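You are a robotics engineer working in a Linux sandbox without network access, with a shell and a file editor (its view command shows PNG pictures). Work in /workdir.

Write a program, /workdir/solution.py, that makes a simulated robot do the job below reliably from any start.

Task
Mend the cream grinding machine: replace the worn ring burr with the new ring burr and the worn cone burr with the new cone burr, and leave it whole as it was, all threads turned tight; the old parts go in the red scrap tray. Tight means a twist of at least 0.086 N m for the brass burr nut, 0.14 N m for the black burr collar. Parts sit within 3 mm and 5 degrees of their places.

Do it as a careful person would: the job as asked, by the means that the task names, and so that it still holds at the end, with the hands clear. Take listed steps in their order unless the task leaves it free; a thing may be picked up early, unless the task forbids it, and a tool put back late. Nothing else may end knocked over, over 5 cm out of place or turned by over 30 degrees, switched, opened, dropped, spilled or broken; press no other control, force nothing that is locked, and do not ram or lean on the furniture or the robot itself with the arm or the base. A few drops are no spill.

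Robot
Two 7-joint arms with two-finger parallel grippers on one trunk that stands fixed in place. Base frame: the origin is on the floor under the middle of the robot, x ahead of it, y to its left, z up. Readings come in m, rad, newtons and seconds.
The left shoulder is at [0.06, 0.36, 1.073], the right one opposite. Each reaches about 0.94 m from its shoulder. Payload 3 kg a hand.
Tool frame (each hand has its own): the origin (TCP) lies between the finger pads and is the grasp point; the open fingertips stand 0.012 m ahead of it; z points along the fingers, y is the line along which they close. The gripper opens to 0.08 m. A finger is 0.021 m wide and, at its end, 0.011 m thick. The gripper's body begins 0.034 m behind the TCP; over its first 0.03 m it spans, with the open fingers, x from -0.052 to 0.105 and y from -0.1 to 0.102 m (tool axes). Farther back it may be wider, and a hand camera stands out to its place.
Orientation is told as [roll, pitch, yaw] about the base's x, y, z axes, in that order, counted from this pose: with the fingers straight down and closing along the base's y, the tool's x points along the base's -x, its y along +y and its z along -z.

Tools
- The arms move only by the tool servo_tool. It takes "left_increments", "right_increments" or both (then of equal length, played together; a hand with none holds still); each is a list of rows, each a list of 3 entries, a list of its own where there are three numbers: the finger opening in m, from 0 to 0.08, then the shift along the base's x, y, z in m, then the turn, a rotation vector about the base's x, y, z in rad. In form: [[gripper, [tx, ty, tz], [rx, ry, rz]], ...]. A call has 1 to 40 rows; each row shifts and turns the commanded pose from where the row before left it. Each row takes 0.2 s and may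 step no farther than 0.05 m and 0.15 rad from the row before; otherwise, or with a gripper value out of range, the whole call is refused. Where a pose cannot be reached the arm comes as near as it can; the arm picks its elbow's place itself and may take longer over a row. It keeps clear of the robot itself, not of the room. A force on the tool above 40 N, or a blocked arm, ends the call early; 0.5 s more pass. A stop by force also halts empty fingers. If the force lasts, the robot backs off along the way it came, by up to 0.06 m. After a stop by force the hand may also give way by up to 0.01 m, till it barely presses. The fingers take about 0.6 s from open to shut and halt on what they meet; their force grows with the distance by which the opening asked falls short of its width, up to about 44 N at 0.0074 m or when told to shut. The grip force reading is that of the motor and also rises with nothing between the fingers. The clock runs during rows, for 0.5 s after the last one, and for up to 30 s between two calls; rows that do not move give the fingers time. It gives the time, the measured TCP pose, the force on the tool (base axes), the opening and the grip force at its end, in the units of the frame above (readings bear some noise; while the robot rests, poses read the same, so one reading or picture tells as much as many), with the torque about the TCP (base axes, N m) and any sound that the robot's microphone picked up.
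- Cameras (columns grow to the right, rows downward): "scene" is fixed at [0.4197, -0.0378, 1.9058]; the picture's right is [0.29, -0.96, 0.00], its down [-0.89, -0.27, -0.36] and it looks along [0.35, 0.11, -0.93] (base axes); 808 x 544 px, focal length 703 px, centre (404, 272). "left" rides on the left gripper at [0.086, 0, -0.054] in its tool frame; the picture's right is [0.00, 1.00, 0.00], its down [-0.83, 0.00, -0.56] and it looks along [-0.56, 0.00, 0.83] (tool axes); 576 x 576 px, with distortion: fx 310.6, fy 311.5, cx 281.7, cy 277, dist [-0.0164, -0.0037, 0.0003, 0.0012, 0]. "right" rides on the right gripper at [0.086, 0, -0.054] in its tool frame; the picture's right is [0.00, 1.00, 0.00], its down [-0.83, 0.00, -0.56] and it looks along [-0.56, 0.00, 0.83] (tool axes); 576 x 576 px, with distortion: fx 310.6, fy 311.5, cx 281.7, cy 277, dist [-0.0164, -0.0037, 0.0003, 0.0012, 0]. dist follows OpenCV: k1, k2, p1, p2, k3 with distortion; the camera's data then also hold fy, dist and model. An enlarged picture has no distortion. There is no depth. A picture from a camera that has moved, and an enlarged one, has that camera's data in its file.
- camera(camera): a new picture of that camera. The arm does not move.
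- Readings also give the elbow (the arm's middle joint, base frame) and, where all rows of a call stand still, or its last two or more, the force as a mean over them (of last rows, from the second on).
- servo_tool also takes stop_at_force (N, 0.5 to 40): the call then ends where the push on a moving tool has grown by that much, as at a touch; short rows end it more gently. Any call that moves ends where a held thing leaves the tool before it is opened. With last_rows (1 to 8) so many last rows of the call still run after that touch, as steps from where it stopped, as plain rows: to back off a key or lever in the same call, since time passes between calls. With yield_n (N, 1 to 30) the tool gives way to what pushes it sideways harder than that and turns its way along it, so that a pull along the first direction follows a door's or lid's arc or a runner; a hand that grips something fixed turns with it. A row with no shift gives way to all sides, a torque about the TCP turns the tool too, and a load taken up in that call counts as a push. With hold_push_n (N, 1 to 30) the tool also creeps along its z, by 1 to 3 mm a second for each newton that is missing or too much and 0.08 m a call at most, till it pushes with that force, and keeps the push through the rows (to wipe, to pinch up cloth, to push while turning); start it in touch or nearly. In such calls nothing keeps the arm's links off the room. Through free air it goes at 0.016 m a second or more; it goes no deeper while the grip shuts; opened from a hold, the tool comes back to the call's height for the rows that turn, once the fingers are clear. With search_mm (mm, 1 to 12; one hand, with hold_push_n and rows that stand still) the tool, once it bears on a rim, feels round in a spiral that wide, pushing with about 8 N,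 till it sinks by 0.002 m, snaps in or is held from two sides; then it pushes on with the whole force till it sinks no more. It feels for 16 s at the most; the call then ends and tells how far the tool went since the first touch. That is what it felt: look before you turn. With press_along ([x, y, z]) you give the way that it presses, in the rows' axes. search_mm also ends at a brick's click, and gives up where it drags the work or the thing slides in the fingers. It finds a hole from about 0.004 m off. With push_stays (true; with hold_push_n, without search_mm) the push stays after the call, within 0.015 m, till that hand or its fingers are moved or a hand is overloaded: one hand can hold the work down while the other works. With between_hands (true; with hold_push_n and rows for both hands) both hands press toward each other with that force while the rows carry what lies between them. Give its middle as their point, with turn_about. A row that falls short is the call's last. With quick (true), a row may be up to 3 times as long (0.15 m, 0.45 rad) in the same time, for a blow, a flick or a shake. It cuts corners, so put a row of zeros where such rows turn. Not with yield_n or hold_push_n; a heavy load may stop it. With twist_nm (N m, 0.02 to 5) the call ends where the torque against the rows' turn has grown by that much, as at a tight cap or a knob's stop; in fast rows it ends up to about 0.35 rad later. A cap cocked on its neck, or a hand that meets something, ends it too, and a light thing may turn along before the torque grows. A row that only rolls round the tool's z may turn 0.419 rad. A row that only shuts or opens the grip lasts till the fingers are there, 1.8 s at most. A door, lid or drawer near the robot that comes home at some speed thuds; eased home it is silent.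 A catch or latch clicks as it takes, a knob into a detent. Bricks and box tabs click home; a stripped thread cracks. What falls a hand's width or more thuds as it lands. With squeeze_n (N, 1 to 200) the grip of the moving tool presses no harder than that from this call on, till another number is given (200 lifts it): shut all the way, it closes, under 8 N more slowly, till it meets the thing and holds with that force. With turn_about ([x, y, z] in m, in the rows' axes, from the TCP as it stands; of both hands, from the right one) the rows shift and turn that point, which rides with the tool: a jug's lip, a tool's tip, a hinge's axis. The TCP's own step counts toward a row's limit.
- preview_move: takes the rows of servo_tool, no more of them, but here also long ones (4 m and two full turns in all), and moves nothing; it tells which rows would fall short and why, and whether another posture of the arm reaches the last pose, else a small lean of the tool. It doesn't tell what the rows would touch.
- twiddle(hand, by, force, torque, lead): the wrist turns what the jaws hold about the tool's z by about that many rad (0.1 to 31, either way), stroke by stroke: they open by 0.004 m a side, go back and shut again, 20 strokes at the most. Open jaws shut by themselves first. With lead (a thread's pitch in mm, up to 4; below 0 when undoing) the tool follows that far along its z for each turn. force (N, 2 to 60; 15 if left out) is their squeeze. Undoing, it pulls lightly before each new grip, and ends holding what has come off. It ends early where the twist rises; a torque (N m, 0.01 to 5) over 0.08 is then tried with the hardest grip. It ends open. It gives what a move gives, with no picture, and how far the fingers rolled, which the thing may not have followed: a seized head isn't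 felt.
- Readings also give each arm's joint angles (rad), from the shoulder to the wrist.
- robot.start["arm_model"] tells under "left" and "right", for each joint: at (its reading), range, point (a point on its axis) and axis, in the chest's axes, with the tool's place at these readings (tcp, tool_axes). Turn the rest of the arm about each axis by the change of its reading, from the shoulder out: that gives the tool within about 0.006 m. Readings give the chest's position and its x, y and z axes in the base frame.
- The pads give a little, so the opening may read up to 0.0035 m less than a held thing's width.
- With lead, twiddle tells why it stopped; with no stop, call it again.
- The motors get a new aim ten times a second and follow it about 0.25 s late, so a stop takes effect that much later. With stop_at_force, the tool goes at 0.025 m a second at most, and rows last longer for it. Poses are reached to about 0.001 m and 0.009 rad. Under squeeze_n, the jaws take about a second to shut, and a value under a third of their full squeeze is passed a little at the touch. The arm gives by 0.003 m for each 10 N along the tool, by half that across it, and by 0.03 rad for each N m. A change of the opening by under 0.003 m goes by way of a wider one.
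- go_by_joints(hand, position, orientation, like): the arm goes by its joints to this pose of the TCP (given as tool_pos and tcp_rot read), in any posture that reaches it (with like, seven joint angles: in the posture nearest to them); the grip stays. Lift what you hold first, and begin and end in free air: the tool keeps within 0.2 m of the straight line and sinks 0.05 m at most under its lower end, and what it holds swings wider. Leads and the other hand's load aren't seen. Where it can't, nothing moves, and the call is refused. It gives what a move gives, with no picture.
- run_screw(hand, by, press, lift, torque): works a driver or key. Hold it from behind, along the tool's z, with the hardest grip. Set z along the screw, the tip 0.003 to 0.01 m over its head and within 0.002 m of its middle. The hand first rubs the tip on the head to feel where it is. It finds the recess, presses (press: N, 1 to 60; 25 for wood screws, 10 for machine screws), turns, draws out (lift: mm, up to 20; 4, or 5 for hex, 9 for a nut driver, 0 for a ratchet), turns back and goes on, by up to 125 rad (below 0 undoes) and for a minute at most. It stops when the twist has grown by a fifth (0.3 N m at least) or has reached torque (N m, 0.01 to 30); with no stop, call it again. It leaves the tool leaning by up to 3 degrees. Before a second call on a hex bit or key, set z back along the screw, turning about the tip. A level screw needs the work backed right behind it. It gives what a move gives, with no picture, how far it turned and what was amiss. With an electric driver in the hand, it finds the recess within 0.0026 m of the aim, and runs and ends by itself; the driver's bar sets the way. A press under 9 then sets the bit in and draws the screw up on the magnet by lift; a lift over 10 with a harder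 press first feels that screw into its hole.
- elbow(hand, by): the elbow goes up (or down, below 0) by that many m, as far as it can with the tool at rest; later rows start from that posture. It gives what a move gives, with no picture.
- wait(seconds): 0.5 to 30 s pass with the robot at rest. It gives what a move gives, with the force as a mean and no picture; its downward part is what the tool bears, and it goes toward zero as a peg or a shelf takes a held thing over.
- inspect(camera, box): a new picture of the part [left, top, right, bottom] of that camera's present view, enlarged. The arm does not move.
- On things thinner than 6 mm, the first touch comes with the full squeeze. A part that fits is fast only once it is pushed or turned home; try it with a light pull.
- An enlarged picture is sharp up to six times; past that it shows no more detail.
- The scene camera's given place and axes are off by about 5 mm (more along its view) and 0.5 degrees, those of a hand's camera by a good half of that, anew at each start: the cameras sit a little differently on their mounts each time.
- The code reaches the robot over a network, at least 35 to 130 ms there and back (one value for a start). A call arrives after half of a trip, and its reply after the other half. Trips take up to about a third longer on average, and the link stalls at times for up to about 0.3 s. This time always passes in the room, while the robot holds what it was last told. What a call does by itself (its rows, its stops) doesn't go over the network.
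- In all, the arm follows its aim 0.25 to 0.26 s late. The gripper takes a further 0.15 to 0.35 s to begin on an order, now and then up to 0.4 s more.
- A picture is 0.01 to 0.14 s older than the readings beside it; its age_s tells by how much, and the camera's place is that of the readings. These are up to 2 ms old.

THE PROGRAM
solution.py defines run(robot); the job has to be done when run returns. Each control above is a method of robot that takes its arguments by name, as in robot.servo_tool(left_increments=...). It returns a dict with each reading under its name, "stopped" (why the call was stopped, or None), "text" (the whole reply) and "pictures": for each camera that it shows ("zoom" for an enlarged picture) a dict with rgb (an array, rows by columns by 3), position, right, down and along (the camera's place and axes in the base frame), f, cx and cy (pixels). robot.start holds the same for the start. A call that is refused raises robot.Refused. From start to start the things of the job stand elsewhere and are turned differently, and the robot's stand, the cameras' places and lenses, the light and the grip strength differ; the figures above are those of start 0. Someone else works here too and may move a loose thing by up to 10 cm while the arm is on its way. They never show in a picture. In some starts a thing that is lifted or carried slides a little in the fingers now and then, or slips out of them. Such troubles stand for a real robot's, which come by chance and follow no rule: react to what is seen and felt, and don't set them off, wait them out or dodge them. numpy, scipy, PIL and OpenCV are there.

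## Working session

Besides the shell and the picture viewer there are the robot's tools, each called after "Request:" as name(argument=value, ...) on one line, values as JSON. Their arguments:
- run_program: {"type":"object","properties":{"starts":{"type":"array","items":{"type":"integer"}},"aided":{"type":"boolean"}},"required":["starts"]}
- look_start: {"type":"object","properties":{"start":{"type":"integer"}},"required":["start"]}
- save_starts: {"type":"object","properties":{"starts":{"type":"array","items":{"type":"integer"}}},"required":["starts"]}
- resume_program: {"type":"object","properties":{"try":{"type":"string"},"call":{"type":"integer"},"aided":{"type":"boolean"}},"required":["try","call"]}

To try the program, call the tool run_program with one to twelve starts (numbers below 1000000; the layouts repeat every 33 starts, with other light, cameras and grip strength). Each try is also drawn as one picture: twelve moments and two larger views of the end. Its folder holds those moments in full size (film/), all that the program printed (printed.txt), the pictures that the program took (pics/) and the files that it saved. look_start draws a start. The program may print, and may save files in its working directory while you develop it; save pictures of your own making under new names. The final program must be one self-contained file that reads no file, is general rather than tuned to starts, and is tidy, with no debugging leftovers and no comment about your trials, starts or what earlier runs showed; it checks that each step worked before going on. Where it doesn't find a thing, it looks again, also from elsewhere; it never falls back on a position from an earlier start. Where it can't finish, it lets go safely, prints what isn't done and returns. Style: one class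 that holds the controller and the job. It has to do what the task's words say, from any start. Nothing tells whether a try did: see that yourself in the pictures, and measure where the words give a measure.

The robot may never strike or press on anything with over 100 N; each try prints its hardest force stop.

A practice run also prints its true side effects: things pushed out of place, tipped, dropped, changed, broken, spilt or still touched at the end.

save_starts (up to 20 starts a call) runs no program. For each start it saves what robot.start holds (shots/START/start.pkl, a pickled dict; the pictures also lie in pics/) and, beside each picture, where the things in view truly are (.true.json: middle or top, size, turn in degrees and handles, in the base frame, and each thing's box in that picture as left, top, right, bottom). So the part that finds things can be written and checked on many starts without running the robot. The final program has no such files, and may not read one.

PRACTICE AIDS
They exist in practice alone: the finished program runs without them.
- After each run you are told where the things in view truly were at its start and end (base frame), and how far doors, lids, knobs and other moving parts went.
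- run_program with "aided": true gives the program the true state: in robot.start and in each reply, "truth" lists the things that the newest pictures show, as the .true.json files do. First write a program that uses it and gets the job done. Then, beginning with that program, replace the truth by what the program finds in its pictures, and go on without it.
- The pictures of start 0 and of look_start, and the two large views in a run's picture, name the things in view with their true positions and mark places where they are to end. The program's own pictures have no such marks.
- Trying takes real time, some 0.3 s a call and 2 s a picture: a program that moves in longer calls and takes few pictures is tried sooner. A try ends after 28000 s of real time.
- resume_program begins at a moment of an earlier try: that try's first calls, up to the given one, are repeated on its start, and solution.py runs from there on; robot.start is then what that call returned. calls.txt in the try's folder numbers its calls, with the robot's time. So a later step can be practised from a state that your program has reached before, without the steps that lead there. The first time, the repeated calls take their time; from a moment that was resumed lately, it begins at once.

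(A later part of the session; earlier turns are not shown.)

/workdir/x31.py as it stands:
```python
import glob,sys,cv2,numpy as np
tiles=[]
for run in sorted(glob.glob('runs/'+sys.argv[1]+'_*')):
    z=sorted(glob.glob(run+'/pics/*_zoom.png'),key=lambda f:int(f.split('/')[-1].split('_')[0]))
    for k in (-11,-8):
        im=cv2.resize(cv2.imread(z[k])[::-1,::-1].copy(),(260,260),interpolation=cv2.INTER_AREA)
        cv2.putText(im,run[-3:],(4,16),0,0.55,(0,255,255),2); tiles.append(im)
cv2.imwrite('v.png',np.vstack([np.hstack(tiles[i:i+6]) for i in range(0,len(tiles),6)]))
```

View /workdir/v051.png

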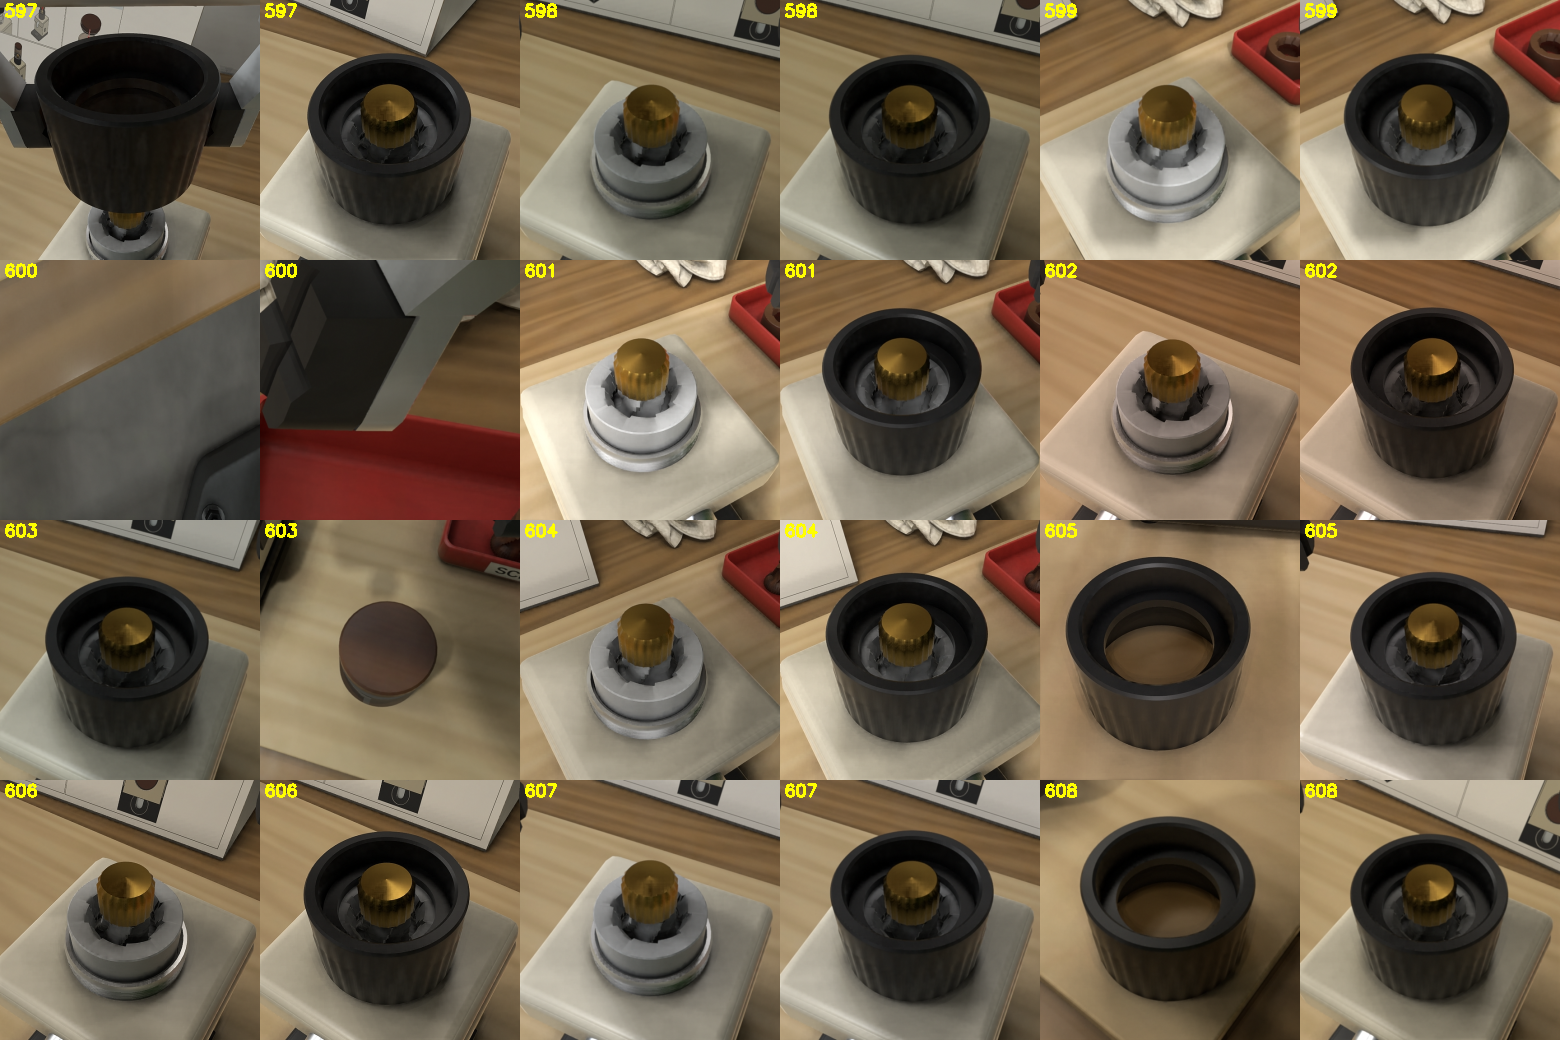

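View /workdir/runs/051_start603/film.png

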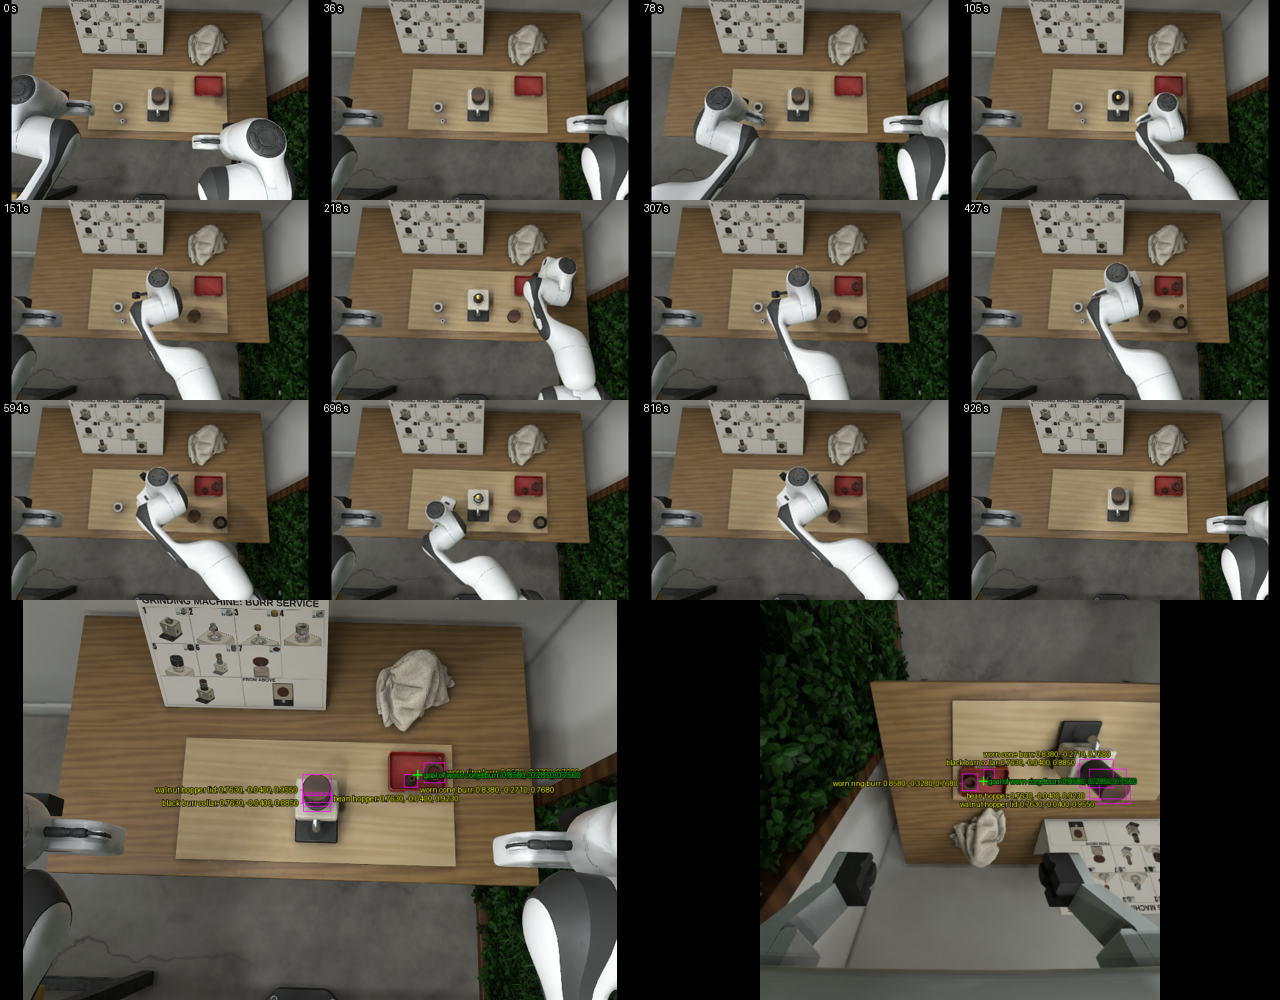

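Request:
run_program(starts=[609,610,611,612,613,614,615,616,617,618])

```text
start 609: the program ran to its end; ended at 855 s after 498 calls; force stops 0; side effects: none; picture: runs/053_start609/film.png
truly, at the start (base frame, m): new cone burr middle [0.688, -0.08, 0.764], turned -74.0 degrees; new ring burr middle [0.647, 0.165, 0.764], turned -131.0 degrees; bean hopper middle [0.713, 0.01, 0.923], turned -90.0 degrees; black burr collar middle [0.713, 0.01, 0.885], turned -90.0 degrees; walnut hopper lid middle [0.713, 0.01, 0.955], turned -90.0 degrees; scrap top [0.808, -0.235, 0.756], turned -90.0 degrees; cream grinding machine middle [0.695, 0.009, 0.826], turned -90.0 degrees
truly, at the end (base frame, m): bean hopper middle [0.712, 0.01, 0.923], turned -90.0 degrees; black burr collar middle [0.713, 0.01, 0.885], turned 114.0 degrees; walnut hopper lid middle [0.712, 0.01, 0.955], turned -90.0 degrees; worn ring burr middle [0.807, -0.2, 0.768], turned -35.0 degrees; worn cone burr middle [0.806, -0.262, 0.768], turned 153.0 degrees; scrap top [0.808, -0.235, 0.756], turned -90.0 degrees
the nut holds against a twist of 0.11 N m or more
the collar holds against a twist of 0.17 N m or more
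the machine is mended

start 610: the program ran to its end; ended at 843 s after 476 calls; force stops 0; side effects: none; picture: runs/053_start610/film.png
truly, at the start (base frame, m): new cone burr middle [0.61, 0.107, 0.764], turned -24.0 degrees; new ring burr middle [0.695, 0.246, 0.764], turned 72.0 degrees; bean hopper middle [0.713, 0.01, 0.923], turned -90.0 degrees; black burr collar middle [0.713, 0.01, 0.885], turned -90.0 degrees; walnut hopper lid middle [0.713, 0.01, 0.955], turned -90.0 degrees; scrap top [0.808, -0.235, 0.756], turned -90.0 degrees
truly, at the end (base frame, m): bean hopper middle [0.713, 0.01, 0.923], turned -91.0 degrees; black burr collar middle [0.713, 0.01, 0.885], turned -127.0 degrees; walnut hopper lid middle [0.713, 0.01, 0.955], turned -91.0 degrees; worn ring burr middle [0.808, -0.271, 0.768], turned 152.0 degrees; worn cone burr middle [0.805, -0.209, 0.768], turned -36.0 degrees; scrap top [0.808, -0.235, 0.756], turned -90.0 degrees
the nut holds against a twist of 0.11 N m or more
the collar holds against a twist of 0.17 N m or more
the machine is mended

start 611: the program ran to its end; ended at 877 s after 502 calls; force stops 0; side effects: none; picture: runs/053_start611/film.png
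truly, at the start (base frame, m): new cone burr middle [0.611, 0.202, 0.764], turned 51.0 degrees; new ring burr middle [0.831, 0.114, 0.764], turned -46.0 degrees; bean hopper middle [0.713, 0.01, 0.923], turned -90.0 degrees; black burr collar middle [0.713, 0.01, 0.885], turned -90.0 degrees; walnut hopper lid middle [0.713, 0.01, 0.955], turned -90.0 degrees; scrap top [0.808, -0.235, 0.756], turned -90.0 degrees
truly, at the end (base frame, m): bean hopper middle [0.713, 0.01, 0.923], turned -87.0 degrees; black burr collar middle [0.713, 0.01, 0.885], turned 113.0 degrees; walnut hopper lid middle [0.713, 0.01, 0.955], turned -87.0 degrees; worn ring burr middle [0.807, -0.273, 0.768], turned 152.0 degrees; worn cone burr middle [0.808, -0.209, 0.768], turned -36.0 degrees; scrap top [0.808, -0.235, 0.756], turned -90.0 degrees
the nut holds against a twist of 0.11 N m or more
the collar holds against a twist of 0.17 N m or more
the machine is mended

start 612: the program ran to its end; ended at 945 s after 534 calls; force stops 0; side effects: none; picture: runs/053_start612/film.png
truly, at the start (base frame, m): new cone burr middle [0.76, 0.257, 0.764], turned 20.0 degrees; new ring burr middle [0.721, 0.153, 0.764], turned 50.0 degrees; bean hopper middle [0.763, 0.01, 0.923], turned -90.0 degrees; black burr collar middle [0.763, 0.01, 0.885], turned -90.0 degrees; walnut hopper lid middle [0.763, 0.01, 0.955], turned -90.0 degrees; scrap top [0.858, -0.235, 0.756], turned -90.0 degrees
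truly, at the end (base frame, m): bean hopper middle [0.763, 0.009, 0.923], turned -87.0 degrees; black burr collar middle [0.764, 0.01, 0.885], turned -34.0 degrees; walnut hopper lid middle [0.763, 0.009, 0.955], turned -87.0 degrees; worn ring burr middle [0.86, -0.275, 0.768], turned -40.0 degrees; worn cone burr middle [0.838, -0.219, 0.768], turned -105.0 degrees; scrap top [0.858, -0.235, 0.756], turned -90.0 degrees
the nut holds against a twist of 0.11 N m or more
the collar holds against a twist of 0.17 N m or more
the machine is mended

start 613: the program ran to its end; ended at 921 s after 543 calls; force stops 0; side effects: none; picture: runs/053_start613/film.png
truly, at the start (base frame, m): new cone burr middle [0.679, 0.19, 0.764], turned 61.0 degrees; new ring burr middle [0.729, 0.3, 0.764], turned -139.0 degrees; bean hopper middle [0.763, 0.06, 0.923], turned -90.0 degrees; black burr collar middle [0.763, 0.06, 0.885], turned -90.0 degrees; walnut hopper lid middle [0.763, 0.06, 0.955], turned -90.0 degrees; scrap top [0.858, -0.185, 0.756], turned -90.0 degrees
truly, at the end (base frame, m): bean hopper middle [0.763, 0.06, 0.923], turned -86.0 degrees; black burr collar middle [0.763, 0.06, 0.885], turned 114.0 degrees; walnut hopper lid middle [0.763, 0.06, 0.955], turned -86.0 degrees; worn ring burr middle [0.852, -0.227, 0.768], turned -119.0 degrees; worn cone burr middle [0.857, -0.168, 0.768], turned -17.0 degrees; scrap top [0.858, -0.185, 0.756], turned -90.0 degrees
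the nut holds against a twist of 0.11 N m or more
the collar holds against a twist of 0.17 N m or more
the machine is mended

start 614: the program ran to its end; ended at 845 s after 510 calls; force stops 0; side effects: none; picture: runs/053_start614/film.png
truly, at the start (base frame, m): new cone burr middle [0.831, 0.117, 0.764], turned 149.0 degrees; new ring burr middle [0.733, 0.107, 0.764], turned 89.0 degrees; bean hopper middle [0.713, -0.04, 0.923], turned -90.0 degrees; black burr collar middle [0.713, -0.04, 0.885], turned -90.0 degrees; walnut hopper lid middle [0.713, -0.04, 0.955], turned -90.0 degrees; scrap top [0.808, -0.285, 0.756], turned -90.0 degrees; red scrap tray middle [0.808, -0.285, 0.765], turned -90.0 degrees
truly, at the end (base frame, m): bean hopper middle [0.713, -0.04, 0.923], turned -90.0 degrees; black burr collar middle [0.713, -0.04, 0.885], turned 35.0 degrees; walnut hopper lid middle [0.713, -0.04, 0.955], turned -90.0 degrees; worn ring burr middle [0.805, -0.321, 0.768], turned -26.0 degrees; worn cone burr middle [0.805, -0.257, 0.768], turned 152.0 degrees; scrap top [0.808, -0.285, 0.756], turned -90.0 degrees
the nut holds against a twist of 0.11 N m or more
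the collar holds against a twist of 0.17 N m or more
the machine is mended

start 615: the program ran to its end; ended at 958 s after 544 calls; force stops 0; side effects: none; picture: runs/053_start615/film.png
truly, at the start (base frame, m): new cone burr middle [0.587, 0.06, 0.764], turned -82.0 degrees; new ring burr middle [0.819, 0.008, 0.764], turned -33.0 degrees; bean hopper middle [0.713, 0.01, 0.923], turned -90.0 degrees; black burr collar middle [0.713, 0.01, 0.885], turned -90.0 degrees; walnut hopper lid middle [0.713, 0.01, 0.955], turned -90.0 degrees; scrap top [0.808, -0.235, 0.756], turned -90.0 degrees
truly, at the end (base frame, m): bean hopper middle [0.713, 0.009, 0.923], turned -90.0 degrees; black burr collar middle [0.713, 0.01, 0.885], turned 47.0 degrees; walnut hopper lid middle [0.713, 0.009, 0.955], turned -90.0 degrees; worn ring burr middle [0.805, -0.271, 0.768], turned 152.0 degrees; worn cone burr middle [0.806, -0.21, 0.768], turned -36.0 degrees; scrap top [0.808, -0.235, 0.756], turned -90.0 degrees
the nut slipped out of the right hand
the nut slipped out of the right hand
the nut holds against a twist of 0.11 N m or more
the collar holds against a twist of 0.17 N m or more
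the machine is mended

start 616: the program ran to its end; ended at 843 s after 504 calls; force stops 0; side effects: none; picture: runs/053_start616/film.png
truly, at the start (base frame, m): new cone burr middle [0.848, 0.205, 0.764], turned 116.0 degrees; new ring burr middle [0.693, 0.266, 0.764], turned -13.0 degrees; bean hopper middle [0.713, 0.01, 0.923], turned -90.0 degrees; black burr collar middle [0.713, 0.01, 0.885], turned -90.0 degrees; walnut hopper lid middle [0.713, 0.01, 0.955], turned -90.0 degrees; scrap top [0.808, -0.235, 0.756], turned -90.0 degrees
truly, at the end (base frame, m): bean hopper middle [0.713, 0.009, 0.923], turned -90.0 degrees; black burr collar middle [0.713, 0.009, 0.885], turned 61.0 degrees; walnut hopper lid middle [0.713, 0.009, 0.955], turned -90.0 degrees; worn ring burr middle [0.808, -0.272, 0.768], turned 152.0 degrees; worn cone burr middle [0.809, -0.208, 0.768], turned -37.0 degrees; scrap top [0.808, -0.235, 0.756], turned -90.0 degrees
the nut holds against a twist of 0.11 N m or more
the collar holds against a twist of 0.17 N m or more
the machine is mended

start 617: the program ran to its end; ended at 900 s after 500 calls; force stops 0; side effects: none; picture: runs/053_start617/film.png
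truly, at the start (base frame, m): new cone burr middle [0.79, 0.233, 0.764], turned 124.0 degrees; new ring burr middle [0.791, 0.127, 0.764], turned 58.0 degrees; bean hopper middle [0.763, 0.01, 0.923], turned -90.0 degrees; black burr collar middle [0.763, 0.01, 0.885], turned -90.0 degrees; walnut hopper lid middle [0.763, 0.01, 0.955], turned -90.0 degrees; scrap top [0.858, -0.235, 0.756], turned -90.0 degrees
truly, at the end (base frame, m): bean hopper middle [0.764, 0.009, 0.923], turned -90.0 degrees; black burr collar middle [0.764, 0.01, 0.885], turned 113.0 degrees; walnut hopper lid middle [0.764, 0.009, 0.955], turned -90.0 degrees; worn ring burr middle [0.859, -0.275, 0.768], turned 6.0 degrees; worn cone burr middle [0.841, -0.209, 0.768], turned -60.0 degrees; scrap top [0.858, -0.235, 0.756], turned -90.0 degrees
the nut holds against a twist of 0.11 N m or more
the collar holds against a twist of 0.17 N m or more
the machine is mended

start 618: the program ran to its end; ended at 796 s after 457 calls; force stops 0; side effects: none; picture: runs/053_start618/film.png
truly, at the start (base frame, m): new cone burr middle [0.795, 0.235, 0.764], turned 171.0 degrees; new ring burr middle [0.673, 0.168, 0.764], turned 54.0 degrees; bean hopper middle [0.763, 0.01, 0.923], turned -90.0 degrees; black burr collar middle [0.763, 0.01, 0.885], turned -90.0 degrees; walnut hopper lid middle [0.763, 0.01, 0.955], turned -90.0 degrees; scrap top [0.858, -0.235, 0.756], turned -90.0 degrees
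truly, at the end (base frame, m): bean hopper middle [0.763, 0.01, 0.923], turned -91.0 degrees; black burr collar middle [0.763, 0.01, 0.885], turned 113.0 degrees; walnut hopper lid middle [0.763, 0.01, 0.955], turned -91.0 degrees; worn ring burr middle [0.861, -0.277, 0.768], turned -54.0 degrees; worn cone burr middle [0.841, -0.218, 0.768], turned -106.0 degrees; scrap top [0.858, -0.235, 0.756], turned -90.0 degrees
the nut holds against a twist of 0.11 N m or more
the collar holds against a twist of 0.17 N m or more
the machine is mended
```

```bash
cd /workdir && cmp solution.py runs/053_start618/solution.py && cmp solution.py old/final_049.py && echo same && sed -i 's/^cv2.imwrite/tiles+=[0*tiles[0]]*(-len(tiles)%6)\ncv2.imwrite/' x31.py && python3 x31.py 053 && cp v.png v053.png; grep -H "slipped\|in the way\|hard to" runs/049_*/printed.txt runs/051_*/printed.txt runs/053_*/printed.txt; grep -c "truth\|pickle\|open(" solution.py
```

```text
same
runs/049_start593/printed.txt:the worn cone slipped out of the right hand
runs/051_start603/printed.txt:the hopper slipped out of the right hand
runs/053_start615/printed.txt:the nut slipped out of the right hand
runs/053_start615/printed.txt:the nut slipped out of the right hand
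0
```

View /workdir/v053.png

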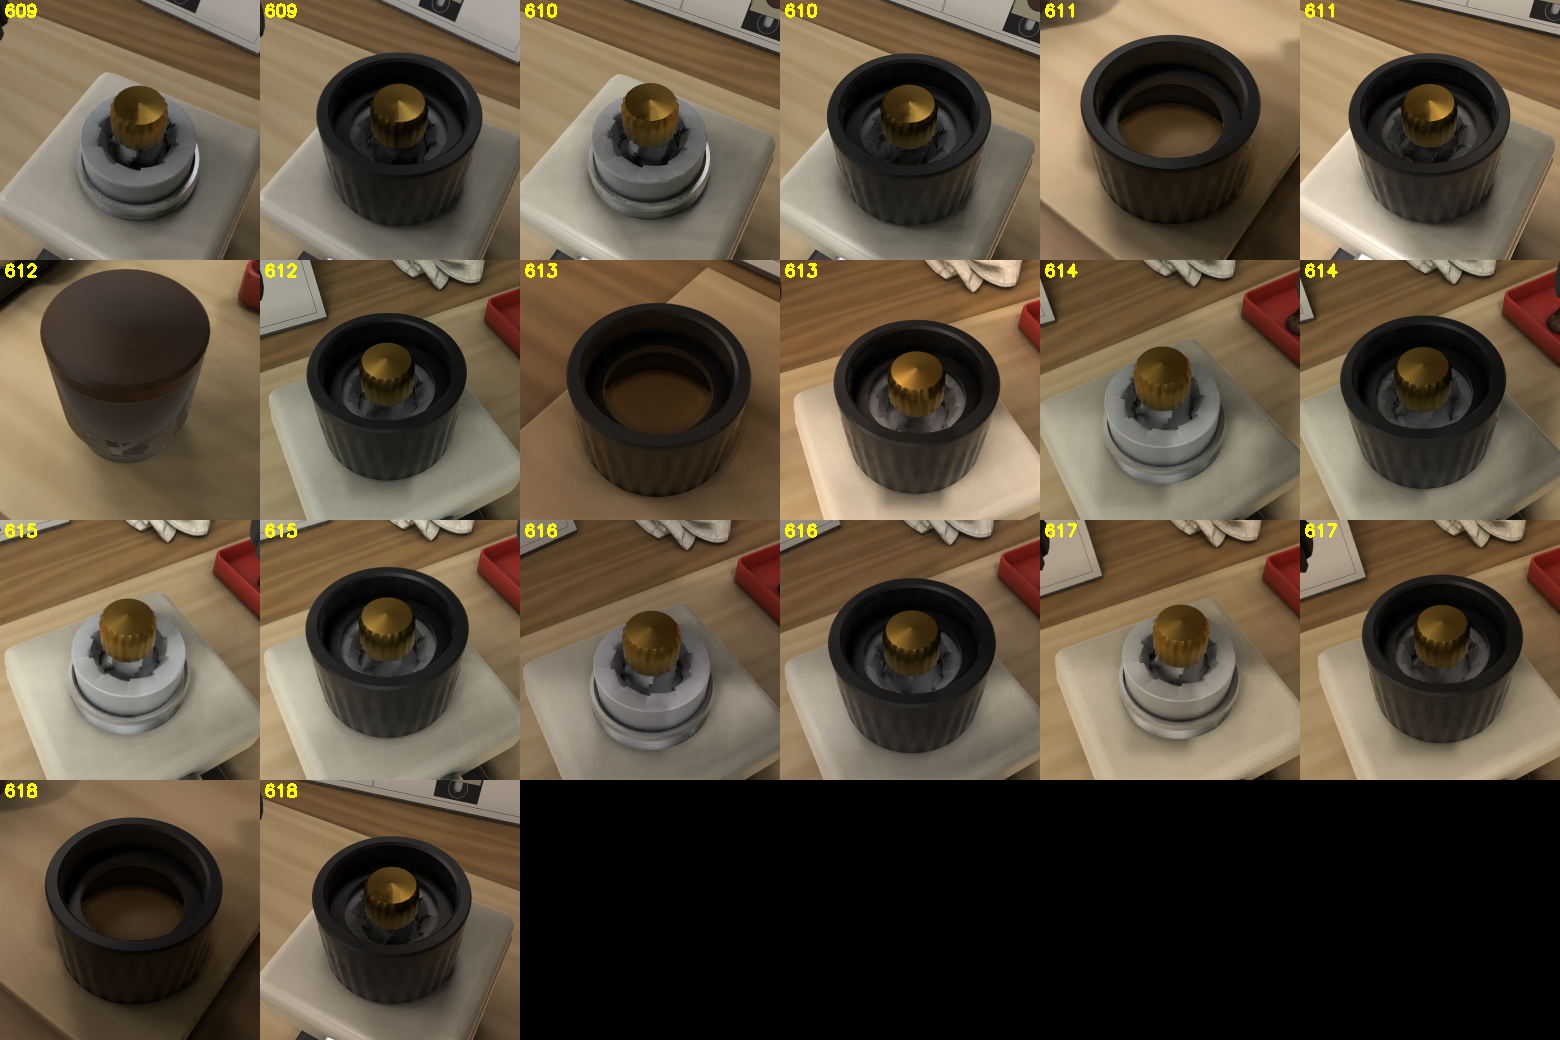

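View /workdir/runs/053_start615/film.png

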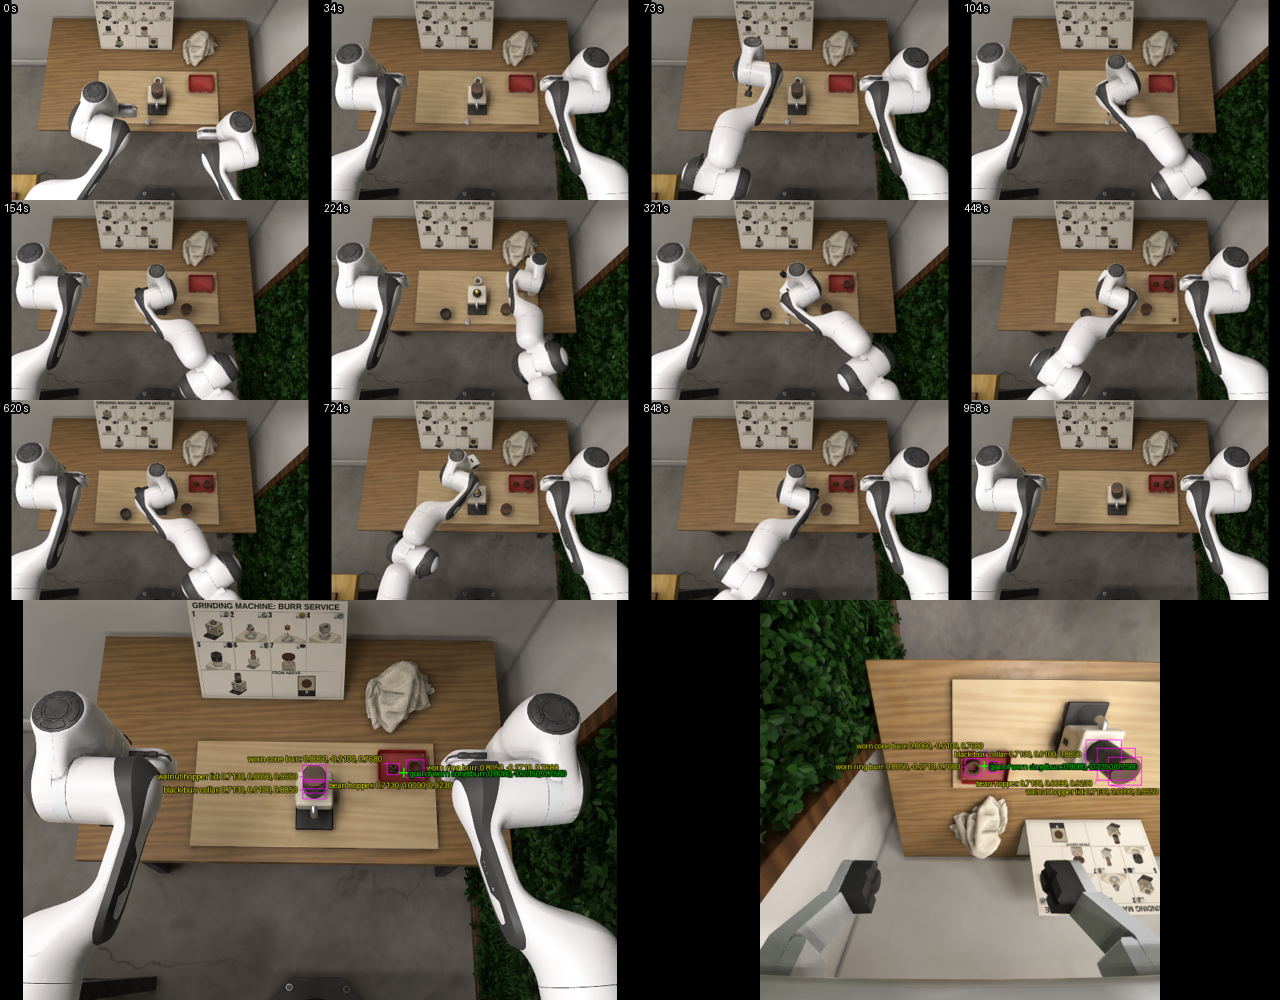

